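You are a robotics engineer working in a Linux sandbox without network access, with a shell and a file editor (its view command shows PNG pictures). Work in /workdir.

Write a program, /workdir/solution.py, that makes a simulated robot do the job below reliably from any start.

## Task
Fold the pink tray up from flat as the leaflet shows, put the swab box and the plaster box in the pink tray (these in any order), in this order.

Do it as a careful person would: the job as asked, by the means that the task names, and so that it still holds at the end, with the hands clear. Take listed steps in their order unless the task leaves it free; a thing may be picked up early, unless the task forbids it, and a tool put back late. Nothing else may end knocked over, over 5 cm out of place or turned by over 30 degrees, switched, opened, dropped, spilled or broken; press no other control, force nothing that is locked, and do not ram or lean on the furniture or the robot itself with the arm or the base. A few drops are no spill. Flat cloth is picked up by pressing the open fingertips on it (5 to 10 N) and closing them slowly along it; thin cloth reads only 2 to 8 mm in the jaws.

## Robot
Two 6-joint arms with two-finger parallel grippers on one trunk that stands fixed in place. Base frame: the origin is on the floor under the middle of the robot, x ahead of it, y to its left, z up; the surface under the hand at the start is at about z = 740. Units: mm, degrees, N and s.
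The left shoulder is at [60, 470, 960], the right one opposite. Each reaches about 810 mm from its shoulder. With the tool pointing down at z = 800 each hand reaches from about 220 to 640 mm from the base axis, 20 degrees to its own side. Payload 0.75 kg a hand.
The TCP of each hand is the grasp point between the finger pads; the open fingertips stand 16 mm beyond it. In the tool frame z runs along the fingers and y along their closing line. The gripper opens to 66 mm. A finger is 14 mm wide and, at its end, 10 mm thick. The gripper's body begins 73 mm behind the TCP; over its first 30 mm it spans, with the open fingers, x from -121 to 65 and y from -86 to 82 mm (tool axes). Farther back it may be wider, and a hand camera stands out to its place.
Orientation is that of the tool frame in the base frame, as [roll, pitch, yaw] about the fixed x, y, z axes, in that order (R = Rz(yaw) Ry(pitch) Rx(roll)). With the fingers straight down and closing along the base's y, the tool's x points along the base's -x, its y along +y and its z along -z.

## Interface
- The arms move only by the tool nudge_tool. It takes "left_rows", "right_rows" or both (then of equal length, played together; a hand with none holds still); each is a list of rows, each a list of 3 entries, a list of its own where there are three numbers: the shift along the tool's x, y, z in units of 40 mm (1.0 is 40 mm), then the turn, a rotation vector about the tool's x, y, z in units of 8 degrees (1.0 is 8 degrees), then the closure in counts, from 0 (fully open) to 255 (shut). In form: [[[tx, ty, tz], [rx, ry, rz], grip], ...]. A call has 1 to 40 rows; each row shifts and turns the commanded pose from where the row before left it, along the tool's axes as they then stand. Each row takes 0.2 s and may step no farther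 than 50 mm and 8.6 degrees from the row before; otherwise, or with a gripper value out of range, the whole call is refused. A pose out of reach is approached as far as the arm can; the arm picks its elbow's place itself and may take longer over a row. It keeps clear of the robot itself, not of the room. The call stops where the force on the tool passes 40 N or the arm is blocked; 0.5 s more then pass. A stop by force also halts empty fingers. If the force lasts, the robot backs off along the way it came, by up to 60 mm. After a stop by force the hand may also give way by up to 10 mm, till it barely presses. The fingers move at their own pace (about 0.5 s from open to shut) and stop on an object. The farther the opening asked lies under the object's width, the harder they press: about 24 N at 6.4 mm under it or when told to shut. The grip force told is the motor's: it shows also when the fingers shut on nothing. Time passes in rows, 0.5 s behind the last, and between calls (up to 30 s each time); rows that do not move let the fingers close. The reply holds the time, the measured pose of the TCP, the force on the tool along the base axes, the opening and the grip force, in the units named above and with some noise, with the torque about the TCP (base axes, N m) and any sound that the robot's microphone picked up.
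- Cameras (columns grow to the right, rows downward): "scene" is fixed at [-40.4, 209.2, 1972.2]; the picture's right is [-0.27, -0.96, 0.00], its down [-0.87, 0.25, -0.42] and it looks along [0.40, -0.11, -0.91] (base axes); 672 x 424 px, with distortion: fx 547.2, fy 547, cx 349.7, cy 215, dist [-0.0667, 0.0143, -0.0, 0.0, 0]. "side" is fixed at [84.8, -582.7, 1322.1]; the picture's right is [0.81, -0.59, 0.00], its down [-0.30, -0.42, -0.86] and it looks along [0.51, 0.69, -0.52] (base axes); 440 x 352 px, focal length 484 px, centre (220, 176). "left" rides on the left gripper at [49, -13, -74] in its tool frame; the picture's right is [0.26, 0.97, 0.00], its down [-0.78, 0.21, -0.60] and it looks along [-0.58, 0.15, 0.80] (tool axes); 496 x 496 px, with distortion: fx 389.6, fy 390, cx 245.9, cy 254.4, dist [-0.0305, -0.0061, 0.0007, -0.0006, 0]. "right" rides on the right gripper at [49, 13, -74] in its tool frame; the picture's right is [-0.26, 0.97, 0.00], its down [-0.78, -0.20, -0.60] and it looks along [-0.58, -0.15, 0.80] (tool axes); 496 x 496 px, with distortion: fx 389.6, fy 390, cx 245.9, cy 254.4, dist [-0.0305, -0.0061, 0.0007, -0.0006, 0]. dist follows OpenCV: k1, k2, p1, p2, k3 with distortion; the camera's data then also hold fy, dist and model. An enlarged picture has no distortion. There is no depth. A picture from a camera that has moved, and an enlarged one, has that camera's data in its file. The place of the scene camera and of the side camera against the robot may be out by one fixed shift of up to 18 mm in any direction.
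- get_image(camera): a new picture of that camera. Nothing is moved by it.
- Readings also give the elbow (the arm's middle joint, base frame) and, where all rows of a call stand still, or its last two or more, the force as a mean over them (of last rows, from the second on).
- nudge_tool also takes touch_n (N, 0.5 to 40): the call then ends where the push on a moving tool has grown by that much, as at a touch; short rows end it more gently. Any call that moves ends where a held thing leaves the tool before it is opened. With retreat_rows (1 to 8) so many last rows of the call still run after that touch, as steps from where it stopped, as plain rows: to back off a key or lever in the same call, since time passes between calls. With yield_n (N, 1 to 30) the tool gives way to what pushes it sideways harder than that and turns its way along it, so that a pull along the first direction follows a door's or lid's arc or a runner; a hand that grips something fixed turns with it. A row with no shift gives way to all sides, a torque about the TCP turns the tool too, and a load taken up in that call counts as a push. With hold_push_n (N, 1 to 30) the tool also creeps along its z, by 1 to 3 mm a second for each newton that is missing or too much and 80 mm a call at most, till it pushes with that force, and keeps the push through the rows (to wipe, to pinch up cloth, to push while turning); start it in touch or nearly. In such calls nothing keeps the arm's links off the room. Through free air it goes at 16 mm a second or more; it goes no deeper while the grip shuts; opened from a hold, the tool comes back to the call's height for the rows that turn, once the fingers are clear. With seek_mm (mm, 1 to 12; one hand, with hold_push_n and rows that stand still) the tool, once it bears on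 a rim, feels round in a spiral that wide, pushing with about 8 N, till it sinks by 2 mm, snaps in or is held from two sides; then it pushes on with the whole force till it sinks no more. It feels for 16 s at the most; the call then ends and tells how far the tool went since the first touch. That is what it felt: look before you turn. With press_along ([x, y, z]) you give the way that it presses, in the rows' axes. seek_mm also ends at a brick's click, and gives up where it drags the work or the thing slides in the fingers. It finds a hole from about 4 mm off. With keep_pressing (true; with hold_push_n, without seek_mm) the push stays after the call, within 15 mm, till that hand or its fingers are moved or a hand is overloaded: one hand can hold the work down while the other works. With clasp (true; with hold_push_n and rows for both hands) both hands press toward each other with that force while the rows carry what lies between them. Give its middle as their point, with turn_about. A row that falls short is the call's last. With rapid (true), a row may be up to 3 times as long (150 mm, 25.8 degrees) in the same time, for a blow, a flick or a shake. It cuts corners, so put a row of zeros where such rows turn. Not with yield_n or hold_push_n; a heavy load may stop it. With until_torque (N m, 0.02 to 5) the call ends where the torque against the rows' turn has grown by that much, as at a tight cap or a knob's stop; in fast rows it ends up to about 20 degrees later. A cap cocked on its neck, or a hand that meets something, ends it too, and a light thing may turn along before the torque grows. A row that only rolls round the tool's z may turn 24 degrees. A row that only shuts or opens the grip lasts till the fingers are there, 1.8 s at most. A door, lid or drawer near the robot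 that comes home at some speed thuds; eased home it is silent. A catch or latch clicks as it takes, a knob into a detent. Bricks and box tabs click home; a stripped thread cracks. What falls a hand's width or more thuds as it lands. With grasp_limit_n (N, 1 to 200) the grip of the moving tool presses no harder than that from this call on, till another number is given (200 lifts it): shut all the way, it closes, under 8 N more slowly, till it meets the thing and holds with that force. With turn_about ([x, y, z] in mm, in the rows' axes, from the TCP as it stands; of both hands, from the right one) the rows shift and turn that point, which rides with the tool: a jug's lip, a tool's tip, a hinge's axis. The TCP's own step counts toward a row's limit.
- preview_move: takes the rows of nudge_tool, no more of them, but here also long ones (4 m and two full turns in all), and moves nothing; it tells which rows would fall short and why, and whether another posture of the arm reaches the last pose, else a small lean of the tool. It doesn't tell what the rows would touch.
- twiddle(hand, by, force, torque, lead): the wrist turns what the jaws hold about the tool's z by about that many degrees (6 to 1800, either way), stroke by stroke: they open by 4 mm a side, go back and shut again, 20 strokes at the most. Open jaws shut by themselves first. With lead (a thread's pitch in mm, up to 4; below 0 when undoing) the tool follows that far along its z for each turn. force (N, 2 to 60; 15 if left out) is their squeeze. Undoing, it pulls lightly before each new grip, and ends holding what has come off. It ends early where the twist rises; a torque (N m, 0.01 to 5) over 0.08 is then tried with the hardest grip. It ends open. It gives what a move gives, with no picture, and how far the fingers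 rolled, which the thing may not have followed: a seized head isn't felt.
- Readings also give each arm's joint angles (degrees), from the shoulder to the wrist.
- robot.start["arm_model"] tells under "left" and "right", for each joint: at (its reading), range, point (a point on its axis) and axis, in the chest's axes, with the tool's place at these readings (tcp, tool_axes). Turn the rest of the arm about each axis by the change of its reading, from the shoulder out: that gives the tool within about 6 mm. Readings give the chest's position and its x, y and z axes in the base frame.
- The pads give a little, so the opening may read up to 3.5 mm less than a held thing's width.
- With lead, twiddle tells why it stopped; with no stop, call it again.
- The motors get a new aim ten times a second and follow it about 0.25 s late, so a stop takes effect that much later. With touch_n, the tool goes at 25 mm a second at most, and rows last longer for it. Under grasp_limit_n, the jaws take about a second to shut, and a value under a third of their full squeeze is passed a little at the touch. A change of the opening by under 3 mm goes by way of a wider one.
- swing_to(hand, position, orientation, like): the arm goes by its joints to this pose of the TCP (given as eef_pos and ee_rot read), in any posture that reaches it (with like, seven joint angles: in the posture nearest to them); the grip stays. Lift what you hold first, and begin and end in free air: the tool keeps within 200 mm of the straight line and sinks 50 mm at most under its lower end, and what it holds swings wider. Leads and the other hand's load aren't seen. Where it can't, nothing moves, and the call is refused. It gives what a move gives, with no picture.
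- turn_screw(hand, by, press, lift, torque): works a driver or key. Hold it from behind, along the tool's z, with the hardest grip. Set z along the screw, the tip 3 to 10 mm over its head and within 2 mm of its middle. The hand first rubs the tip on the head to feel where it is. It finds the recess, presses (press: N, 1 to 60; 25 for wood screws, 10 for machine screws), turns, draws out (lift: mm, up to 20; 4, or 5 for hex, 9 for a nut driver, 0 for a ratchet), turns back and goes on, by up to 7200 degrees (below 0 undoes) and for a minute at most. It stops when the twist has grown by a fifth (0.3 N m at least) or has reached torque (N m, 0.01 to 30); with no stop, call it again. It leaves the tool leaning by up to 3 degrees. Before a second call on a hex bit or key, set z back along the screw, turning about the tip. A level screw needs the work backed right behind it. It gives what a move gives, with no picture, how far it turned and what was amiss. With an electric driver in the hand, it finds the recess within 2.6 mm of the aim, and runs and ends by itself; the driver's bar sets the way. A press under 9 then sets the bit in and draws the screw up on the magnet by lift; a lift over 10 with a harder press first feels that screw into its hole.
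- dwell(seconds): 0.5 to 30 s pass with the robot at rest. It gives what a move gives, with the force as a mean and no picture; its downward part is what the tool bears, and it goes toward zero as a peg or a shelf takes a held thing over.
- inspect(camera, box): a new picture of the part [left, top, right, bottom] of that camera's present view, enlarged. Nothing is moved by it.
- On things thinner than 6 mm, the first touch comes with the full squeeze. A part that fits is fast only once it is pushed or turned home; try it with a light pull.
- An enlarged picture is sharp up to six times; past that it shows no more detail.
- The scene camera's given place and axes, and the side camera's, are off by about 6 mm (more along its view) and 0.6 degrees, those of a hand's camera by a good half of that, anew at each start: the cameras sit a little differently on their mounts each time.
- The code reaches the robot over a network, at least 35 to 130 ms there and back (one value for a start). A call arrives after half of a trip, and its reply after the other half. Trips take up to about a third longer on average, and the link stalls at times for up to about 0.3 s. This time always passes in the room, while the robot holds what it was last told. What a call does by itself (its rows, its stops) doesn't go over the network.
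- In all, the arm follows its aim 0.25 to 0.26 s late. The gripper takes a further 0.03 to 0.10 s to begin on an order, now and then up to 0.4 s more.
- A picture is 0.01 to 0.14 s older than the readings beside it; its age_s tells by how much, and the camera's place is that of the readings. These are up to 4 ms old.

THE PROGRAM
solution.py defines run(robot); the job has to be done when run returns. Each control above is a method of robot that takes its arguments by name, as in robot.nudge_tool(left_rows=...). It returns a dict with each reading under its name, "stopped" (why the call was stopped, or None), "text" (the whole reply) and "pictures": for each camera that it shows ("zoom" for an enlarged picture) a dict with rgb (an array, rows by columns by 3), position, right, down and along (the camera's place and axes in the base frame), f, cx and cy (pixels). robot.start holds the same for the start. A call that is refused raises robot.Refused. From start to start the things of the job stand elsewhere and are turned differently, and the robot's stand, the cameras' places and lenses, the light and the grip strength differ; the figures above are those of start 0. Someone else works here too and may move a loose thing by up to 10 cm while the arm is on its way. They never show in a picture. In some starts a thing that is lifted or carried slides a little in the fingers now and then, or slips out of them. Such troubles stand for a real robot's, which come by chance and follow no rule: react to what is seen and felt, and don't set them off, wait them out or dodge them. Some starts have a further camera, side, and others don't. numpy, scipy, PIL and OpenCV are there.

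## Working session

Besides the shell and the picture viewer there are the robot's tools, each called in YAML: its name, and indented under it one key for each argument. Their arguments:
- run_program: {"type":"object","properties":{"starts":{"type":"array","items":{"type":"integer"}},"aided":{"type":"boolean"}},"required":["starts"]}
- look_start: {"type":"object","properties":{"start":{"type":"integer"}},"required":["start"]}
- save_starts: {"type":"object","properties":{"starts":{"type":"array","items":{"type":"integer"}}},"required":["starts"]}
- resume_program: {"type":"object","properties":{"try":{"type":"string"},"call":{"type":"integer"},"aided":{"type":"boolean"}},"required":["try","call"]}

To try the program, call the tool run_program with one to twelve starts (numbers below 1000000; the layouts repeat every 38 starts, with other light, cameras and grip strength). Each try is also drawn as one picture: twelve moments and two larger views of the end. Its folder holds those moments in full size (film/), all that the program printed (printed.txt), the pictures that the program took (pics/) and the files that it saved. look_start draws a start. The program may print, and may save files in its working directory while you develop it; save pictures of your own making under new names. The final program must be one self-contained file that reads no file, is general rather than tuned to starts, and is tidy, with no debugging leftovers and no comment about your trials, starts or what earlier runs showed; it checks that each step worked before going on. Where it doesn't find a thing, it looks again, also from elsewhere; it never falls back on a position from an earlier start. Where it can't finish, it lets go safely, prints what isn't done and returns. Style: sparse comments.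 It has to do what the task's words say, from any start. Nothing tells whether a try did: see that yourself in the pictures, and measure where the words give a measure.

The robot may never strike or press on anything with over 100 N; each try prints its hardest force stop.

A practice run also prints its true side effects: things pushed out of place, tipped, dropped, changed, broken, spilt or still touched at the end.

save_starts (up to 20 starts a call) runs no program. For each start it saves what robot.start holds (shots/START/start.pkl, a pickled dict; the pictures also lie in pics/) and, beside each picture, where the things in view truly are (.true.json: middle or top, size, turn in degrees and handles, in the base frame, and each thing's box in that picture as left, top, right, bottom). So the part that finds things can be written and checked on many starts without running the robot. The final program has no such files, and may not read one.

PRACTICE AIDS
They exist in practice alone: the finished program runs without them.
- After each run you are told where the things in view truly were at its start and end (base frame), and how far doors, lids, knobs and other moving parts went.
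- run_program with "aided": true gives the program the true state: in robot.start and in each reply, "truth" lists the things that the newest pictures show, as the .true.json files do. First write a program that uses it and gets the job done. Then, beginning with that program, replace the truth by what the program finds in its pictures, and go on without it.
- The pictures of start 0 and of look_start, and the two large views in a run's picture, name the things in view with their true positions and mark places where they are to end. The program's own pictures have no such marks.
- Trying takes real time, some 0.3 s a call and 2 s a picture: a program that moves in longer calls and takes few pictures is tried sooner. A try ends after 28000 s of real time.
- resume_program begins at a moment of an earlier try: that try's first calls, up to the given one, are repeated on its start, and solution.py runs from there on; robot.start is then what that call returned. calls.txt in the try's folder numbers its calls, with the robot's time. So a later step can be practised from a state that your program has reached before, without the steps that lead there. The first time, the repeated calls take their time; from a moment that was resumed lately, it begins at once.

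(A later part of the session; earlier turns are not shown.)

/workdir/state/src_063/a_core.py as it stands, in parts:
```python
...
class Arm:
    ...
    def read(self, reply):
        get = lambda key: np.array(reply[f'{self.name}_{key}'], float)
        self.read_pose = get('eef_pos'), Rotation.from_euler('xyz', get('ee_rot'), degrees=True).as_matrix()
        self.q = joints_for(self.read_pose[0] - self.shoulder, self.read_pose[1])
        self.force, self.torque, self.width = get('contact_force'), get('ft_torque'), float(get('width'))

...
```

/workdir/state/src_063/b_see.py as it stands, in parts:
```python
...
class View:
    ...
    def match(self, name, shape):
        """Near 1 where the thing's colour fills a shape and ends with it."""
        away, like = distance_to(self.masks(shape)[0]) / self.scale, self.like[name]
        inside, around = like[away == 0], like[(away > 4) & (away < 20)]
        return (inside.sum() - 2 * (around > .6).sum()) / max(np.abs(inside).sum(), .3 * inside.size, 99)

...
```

```bash
cd /workdir && grep -l "not where it was" runs/0[56]*/log.txt; echo; grep -h -B3 -A4 "not where it was" runs/06*/log.txt | cut -c1-200 | head -60; echo; grep -h "^END" runs/063*/log.txt
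```

```text
runs/057_start22/log.txt
runs/057_start3/log.txt
runs/058_start3/log.txt
runs/059_start10/log.txt
runs/063_start196/log.txt
runs/063_start20/log.txt
runs/063_start239/log.txt

363-374 t1010 pack plaster box right 1 10 37 FAILED 
    see [374 -15 -94] d[-9.7 12.5 0.7] true[88 87 90 90 90 90 89 88 91 89 88 92] 0:-6 1:+4 m0.94 
    boxes [362 15 -95 36 86 54] m0.47 d[1 1 -90] z788 t90 [547 -102 -91 54 86 36] m0.96 d[-3 -1 1] z758 t0
pack: the plaster box is not where it was
378-381 t1030 pack plaster box right 1 0 37 FAILED 
    see [374 -15 -94] d[-9.5 12.0 0.7] true[88 87 90 90 90 90 89 88 91 89 88 92] 0:-6 1:+5 m0.95 
    boxes [362 15 -95 36 86 54] m0.47 d[1 1 -90] z788 t90 [547 -102 89 54 86 36] m0.96 d[-3 -1 1] z758 t0
    hover d[-1.5 1.4 -0.2] m0.93
--
385-396 t1074 pack plaster box right 1 10 37 FAILED 
    see [368 -17 -97] d[-7.5 12.9 0.1] true[88 87 90 90 90 90 89 88 91 89 88 92] 0:-9 1:+7 m0.94 
    boxes [353 13 -98 36 86 54] m0.32 d[-4 1 89] z788 t90 [546 -100 89 54 86 36] m0.97 d[-4 -2 -0] z758 t0
pack: the plaster box is not where it was
400-403 t1093 pack plaster box right -1 0 38 FAILED 
    see [368 -19 -97] d[-7.8 11.2 0.1] true[88 87 90 90 90 90 89 88 91 89 88 92] 0:-9 1:+7 m0.94 
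    boxes [353 13 -98 36 86 54] m0.32 d[-4 3 89] z788 t90 [546 -100 89 54 86 36] m0.97 d[-4 0 -0] z758 t0
    hover d[-1.7 1.0 -2.6] m0.88
--
    see [390 45 -93] d[-1.8 -3.7 0.3] true[86 0 -36 -36 0 0 0 0 0 0 1 0] 0:+2 1:+2 m0.98 
211-219 t566 lift_wall left 1 5  
    see [393 45 -93] d[-1.2 -4.7 0.5] true[86 0 -36 -36 0 0 0 0 0 0 1 0] 0:+2 1:+2 m0.99 
slide_box: the swab box is not where it was
223-226 t596 slide_box swab box left  [581 103 -1 54 86 36] 0 FAILED 
    see [393 45 -93] d[-1.2 -4.7 0.5] true[86 0 -36 -36 0 0 0 0 0 0 1 0] 1:+3 m0.99 
    boxes [566 75 -2 54 86 36] m0.96 d[1 0 -0] z758 t0 [562 -118 61 54 86 36] m0.99 d[-0 -0 -1] z758 t0
230-238 t628 lift_wall left 1 1  
--
341-357 t1074 slide_box plaster box right  [536 -7 3 54 86 36] 0  
    see [426 114 -92] d[21.1 -3.9 -0.0] true[87 88 90 90 90 90 89 89 90 89 90 90]  m0.91 
    boxes [432 151 89 54 86 36] m0.89 d[5 -1 0] z760 t0 [535 -7 5 54 86 36] m0.98 d[-1 -1 -0] z758 t0
pack: the plaster box is not where it was
362-366 t1100 pack plaster box left 1 30 38 FAILED 
    see [426 114 -92] d[21.3 -3.9 -0.0] true[87 88 90 90 90 90 89 89 90 89 90 90]  m0.91 
    boxes [432 151 89 54 86 36] m0.89 d[5 -1 0] z760 t0 [535 -7 5 54 86 36] m0.98 d[-1 -1 -0] z758 t0
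    hover d[-0.3 -3.3 1.0] m0.98

END calls 527 t1491 real 2740 cpu 107 clicks 2
END calls 387 t1064 real 1849 cpu 110 clicks 4
END calls 550 t1580 real 2820 cpu 110 clicks 2
END calls 291 t854 real 1446 cpu 85 clicks 4
END calls 354 t1023 real 1768 cpu 111 clicks 4
END calls 356 t1004 real 1773 cpu 123 clicks 4
END calls 338 t953 real 1671 cpu 99 clicks 4
END calls 437 t1163 real 2010 cpu 133 clicks 4
END calls 527 t1489 real 2541 cpu 175 clicks 4
END calls 393 t1097 real 1904 cpu 112 clicks 4
END calls 269 t702 real 1202 cpu 69 clicks 0
END calls 384 t1139 real 2004 cpu 209 clicks 4
```

```bash
cd /workdir && cat > /tmp/moves.py <<'E'
import glob,re,numpy as np
for d in sorted(glob.glob('runs/05[6-9]*')+glob.glob('runs/06*')):
    try: L=open(d+'/log.txt').read().split('\n')
    except: continue
    prev=None; mid=[]; pt=None; last=''
    for l in L:
        if l.startswith('    boxes'):
            b=[np.array(x.split()[:2],float) for x in re.findall(r'(?<![d])\[([-\d ]+)\] m',l)]
            if prev and len(b)==2:
                for i,n in enumerate(('swab','plaster')):
                    if np.linalg.norm(b[i]-prev[i])>15 and not any(n in m and 'FAILED' not in m for m in mid): print(d,n,prev[i],b[i],[' '.join(m.split()[2:5]) for m in mid][-3:],len(mid))
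            prev=b; mid=[]
        elif re.match(r'\d+-\d+ t',l): mid.append(l); last=l
        elif l.startswith('    see'):
            t=np.array(re.search(r'\[([-\d ]+)\]',l)[1].split(),float)
            if pt is not None and np.linalg.norm((t-pt)[:2])>20 and 'drag' not in last: print(d,'TRAY',pt,t,last[:60])
            pt=t
E
python3 /tmp/moves.py
```

```text
runs/057_start22 swab [601. 205.] [560. 212.] ['drag [394 30'] 1
runs/057_start22 plaster [ 584. -169.] [ 523. -247.] ['pack plaster box'] 1
runs/057_start22 TRAY [400.  33. -91.] [424.  66.  -1.] 291-300 t849 pack swab box left 1 0 -37  
runs/057_start22 TRAY [424.  66.  -1.] [405.  35. -90.] 291-300 t849 pack swab box left 1 0 -37  
runs/057_start22 TRAY [404.  33. -90.] [ 320.   -0. -176.] 291-300 t849 pack swab box left 1 0 -37  
runs/057_start22 TRAY [ 320.   -0. -176.] [421.   5.   0.] 291-300 t849 pack swab box left 1 0 -37  
runs/057_start30 swab [557. 279.] [463. 253.] ['pack swab box'] 1
runs/057_start30 TRAY [391.  39. -87.] [ 689.  -60. -113.] 299-308 t838 pack swab box left 1 0 -35  
runs/057_start30 TRAY [ 689.  -60. -113.] [712. -72. -95.] 299-308 t838 pack swab box left 1 0 -35  
runs/057_start30 TRAY [ 728.  -83. -105.] [ 734.  -14. -110.] 299-308 t838 pack swab box left 1 0 -35  
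runs/057_start30 TRAY [ 734.  -14. -110.] [ 752.  -53. -143.] 299-308 t838 pack swab box left 1 0 -35  
runs/057_start4 TRAY [369.  19. -91.] [ 725.  -51. -175.] 358-367 t992 pack swab box left -1 10 -38  
runs/057_start4 TRAY [ 725.  -51. -175.] [ 701.  -42. -103.] 358-367 t992 pack swab box left -1 10 -38  
runs/057_start4 TRAY [700. -36. -98.] [ 715.   30. -108.] 358-367 t992 pack swab box left -1 10 -38  
runs/057_start4 TRAY [ 715.   30. -108.] [ 744.  -38. -159.] 358-367 t992 pack swab box left -1 10 -38  
runs/057_start9 TRAY [391. -76. -89.] [ 711. -244. -112.] 405-414 t1144 pack plaster box right 1 20 38  
runs/057_start9 TRAY [ 711. -244. -112.] [ 417.  -46. -179.] 405-414 t1144 pack plaster box right 1 20 38  
runs/057_start9 TRAY [ 417.  -46. -179.] [403. -72. -89.] 405-414 t1144 pack plaster box right 1 20 38  
runs/057_start9 TRAY [403. -72. -89.] [ 370.  537. -154.] 405-414 t1144 pack plaster box right 1 20 38  
runs/057_start9 TRAY [ 370.  537. -154.] [ 737. -249. -104.] 405-414 t1144 pack plaster box right 1 20 38  
runs/058_start28 plaster [ 599. -109.] [ 550. -126.] ['drag [369 -32'] 1
runs/058_start28 plaster [ 550. -126.] [ 534. -130.] ['drag [369 -32'] 1
runs/058_start28 plaster [ 553. -139.] [ 534. -139.] ['drag [369 -32'] 1
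runs/058_start28 plaster [ 554. -139.] [ 534. -141.] ['drag [369 -32'] 1
runs/058_start28 TRAY [398. -44. -91.] [383. -28. -94.] 417-422 t1066 open_flap right FAILED ROW^50 RWT^26 RIW^97
runs/058_start28 TRAY [383. -28. -94.] [ 489. -397.  -12.] 417-422 t1066 open_flap right FAILED ROW^50 RWT^26 RIW^97
runs/058_start29 plaster [524. 292.] [475. 257.] ['drag [385 43'] 1
runs/058_start29 plaster [492. 259.] [468. 251.] ['drag [385 43'] 1
runs/058_start29 TRAY [387.  45. -92.] [405.  59. -90.] 85-100 t152 slide_box plaster box left  [508 261 -9 54 86 36
runs/058_start29 plaster [507. 262.] [493. 248.] ['drag [385 43'] 1
runs/058_start29 TRAY [388.  45. -93.] [405.  60. -93.] 139-154 t234 slide_box plaster box left  [510 261 -18 54 86 
runs/058_start29 plaster [506. 263.] [488. 254.] ['drag [385 43'] 1
runs/058_start29 plaster [505. 256.] [486. 250.] ['drag [385 43'] 1
runs/058_start29 TRAY [388.  43. -92.] [405.  59. -95.] 212-227 t342 slide_box plaster box left  [516 260 -26 54 86 
runs/058_start29 plaster [513. 263.] [494. 253.] ['drag [385 43'] 1
runs/059_start28 plaster [ 599. -109.] [ 550. -127.] ['drag [369 -32'] 1
runs/059_start28 plaster [ 550. -127.] [ 531. -134.] ['drag [369 -32'] 1
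runs/059_start29 plaster [524. 293.] [475. 257.] ['drag [385 44'] 1
runs/060_start10 swab [556. 209.] [585. 291.] ['lift_flap left 7', 'roll_flap left FW^89', 'roll_flap left FAILED'] 12
runs/060_start2 swab [523. -13.] [468. -64.] ['slide_box swab box'] 1
runs/060_start28 plaster [ 599. -110.] [ 547. -128.] ['drag [369 -32'] 1
runs/060_start29 plaster [524. 293.] [477. 258.] ['drag [385 44'] 1
runs/062_start28 plaster [ 599. -109.] [ 550. -129.] ['drag [369 -32'] 1
runs/062_start28 plaster [ 550. -129.] [ 530. -134.] ['drag [369 -32'] 1
runs/062_start28 swab [612.  84.] [540.  53.] ['slide_box swab box'] 1
runs/062_start29 plaster [524. 292.] [476. 258.] ['drag [385 44'] 1
runs/063_start196 swab [540. 150.] [368.  18.] ['pack swab box'] 1
runs/063_start196 TRAY [361. -21. -97.] [342. -14. -92.] 422-431 t1159 pack plaster box right 1 5 38  
runs/063_start196 swab [342.  10.] [326.  18.] ['pack plaster box'] 1
runs/063_start20 swab [542. 119.] [533.  93.] ['drag [374 26'] 1
runs/063_start20 swab [561. 103.] [566.  75.] ['lift_wall left 1', 'lift_wall left 1', 'slide_box swab box'] 9
runs/063_start20 swab [572.  81.] [526.  88.] ['pack swab box'] 1
runs/063_start203 swab [553. 217.] [394.  79.] ['pack swab box'] 1
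runs/063_start239 swab [593. 163.] [430. 264.] ['pack swab box'] 1
```

```bash
cd /workdir && for d in runs/06[0-3]*; do echo -n "$(basename $d): "; grep -E "^[0-9]+-[0-9]+ t[0-9]+ lift_(flap|wall)" $d/log.txt | awk '{printf "%s %s %s %s %s| ", substr($3,6), substr($4,1,1), $5, $6, $7}'; echo; done | sed 's/ [LR]WT^[0-9]*//g' | cut -c1-260
```

```text
060_start1: wall r -1 12 FW^16| wall r -1 10 FW^68| wall r 1 4 BW^67| flap r 9 ROW^28| flap l 9 LOW^26| 
060_start10: wall l -1 12 FW^65| wall l 1 4 | wall l 1 6 BW^62| flap l 9 LIW^17| flap l 7 LOW^20| 
060_start2: wall r -1 12 FW^19| wall r 1 4 BW^60| flap r 9 ROW^29| 
060_start28: wall r -1 12 FW^51| wall r 1 4 BW^68| flap r 9 RIW^14| flap r 7 ROW^23| 
060_start29: wall l -1 12 FW^14| wall l -1 10 FW^68| wall l 1 4 | wall l 1 6 BW^64| flap l 9 LOW^26| 
060_start6: wall r -1 12 BW^14| wall r -1 10 BW^68| wall r 1 4 FW^66| flap r 9 LOW^27| flap l 9 ROW^26| 
060_start7: wall r -1 12 FW^60| wall r 1 4 BW^67| flap r 9 RIW^14| flap r 7 ROW^26| flap l 9 LOW^23| 
060_start9: wall r -1 12 FW^65| wall r 1 4 BW^69| flap r 9 RIW^14| flap r 7 ROW^23| 
061_start3: wall l -1 12 FW^65| wall l 1 4 BW^69| 
061_start9: wall r -1 12 FW^64| wall r 1 4 BW^70| 
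062_start10: wall l -1 12 FW^65| wall l 1 4 BW^69| flap l 9 LIW^18| flap l 7 LOW^23| flap r 9 ROW^24| 
062_start12: wall l -1 12 FW^63| wall l 1 4 BW^67| flap l 9 LIW^15| flap l 7 LOW^26| flap r 9 ROW^22| 
062_start15: wall r -1 12 FW^14| wall r -1 10 FW^59| wall r 1 4 | wall r 1 6 BW^60| flap r 9 RIW^15| flap r 7 ROW^31| flap l 9 LOW^23| 
062_start2: wall r -1 12 FW^16| wall r -1 10 FW^67| wall r 1 4 | wall r 1 6 | wall r 1 3 | wall r 1 8 | wall r 1 5 BW^56| flap r 9 RIW^13| flap r 7 ROW^28| flap l 9 LOW^23| 
062_start28: wall r -1 12 FW^60| wall r 1 4 BW^68| flap r 9 RIW^15| flap r 7 ROW^26| flap l 9 LOW^21| 
062_start29: wall l -1 12 FW^14| wall l -1 10 FW^70| wall l 1 4 BW^69| flap l 9 LIW^24| flap l 7 LOW^25| flap r 9 ROW^20| 
062_start7: wall r -1 12 FW^64| wall r 1 4 BW^15| wall r 1 6 BW^68| flap r 9 RIW^16| flap r 7 ROW^25| flap l 9 LOW^26| 
062_start8: wall r -1 12 FW^58| wall r 1 4 BW^64| flap r 9 ROW^24| flap l 9 LOW^24| 
063_start115: wall r -1 12 FW^63| wall r 1 4 BW^66| flap r 9 ROW^30| flap l 9 LOW^20| 
063_start128: wall r -1 12 FW^48| wall r -1 10 FW^68| wall r 1 4 BW^63| flap r 9 ROW^25| flap l 9 LOW^23| 
063_start157: wall r -1 12 FW^64| wall r 1 4 BW^65| flap r 9 RIW^14| flap r 7 ROW^25| flap l 9 LOW^23| 
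063_start16: wall r -1 12 FW^50| wall r 1 4 BW^65| flap r 9 ROW^26| flap l 9 LOW^21| 
063_start17: wall l -1 12 FW^20| wall l 1 4 BW^68| flap l 9 LIW^18| flap l 7 LOW^27| flap r 9 ROW^15| flap r 7 ROW^16| 
063_start18: wall l -1 12 FW^62| wall l 1 4 BW^63| flap l 9 LIW^14| flap l 7 LOW^28| flap r 9 ROW^21| 
063_start19: wall l -1 12 FW^18| wall l -1 10 FW^68| wall l 1 4 BW^68| flap l 9 LOW^28| flap r 9 ROW^20| 
063_start196: wall r -1 12 BW^60| wall r 1 4 | wall r 1 6 FW^20| wall r 1 3 FW^69| flap r 9 LOW^26| flap l 9 ROW^23| 
063_start20: wall l -1 12 FW^14| wall l -1 10 FW^65| wall l 1 4 | wall l 1 6 | wall l 1 3 | wall l 1 8 | wall l 1 5 | wall l 1 1 | wall l 1 4 | wall l 1 6 BW^16| wall l 1 3 BW^68| flap l 9 LOW^30| flap r 9 ROW^22| 
063_start203: wall l -1 12 FW^18| wall l -1 10 FW^69| wall l 1 4 | wall l 1 6 | wall l 1 3 BW^19| flap l 9 LIW^22| flap l 7 LOW^27| flap r 9 ROW^22| 
063_start21: wall r -1 12 BW^19| wall r 1 4 | wall r 1 6 | wall r 1 3 | wall r 1 8 | wall r 1 5 | wall r 1 1 | wall r 1 4 | wall r 1 6 | wall r 1 3 | wall r 1 8 | 
063_start239: wall l -1 12 FW^20| wall l -1 10 FW^76| wall l 1 4 BW^70| flap l 9 LIW^16| flap l 7 LOW^25| flap r 9 ROW^16| 
```

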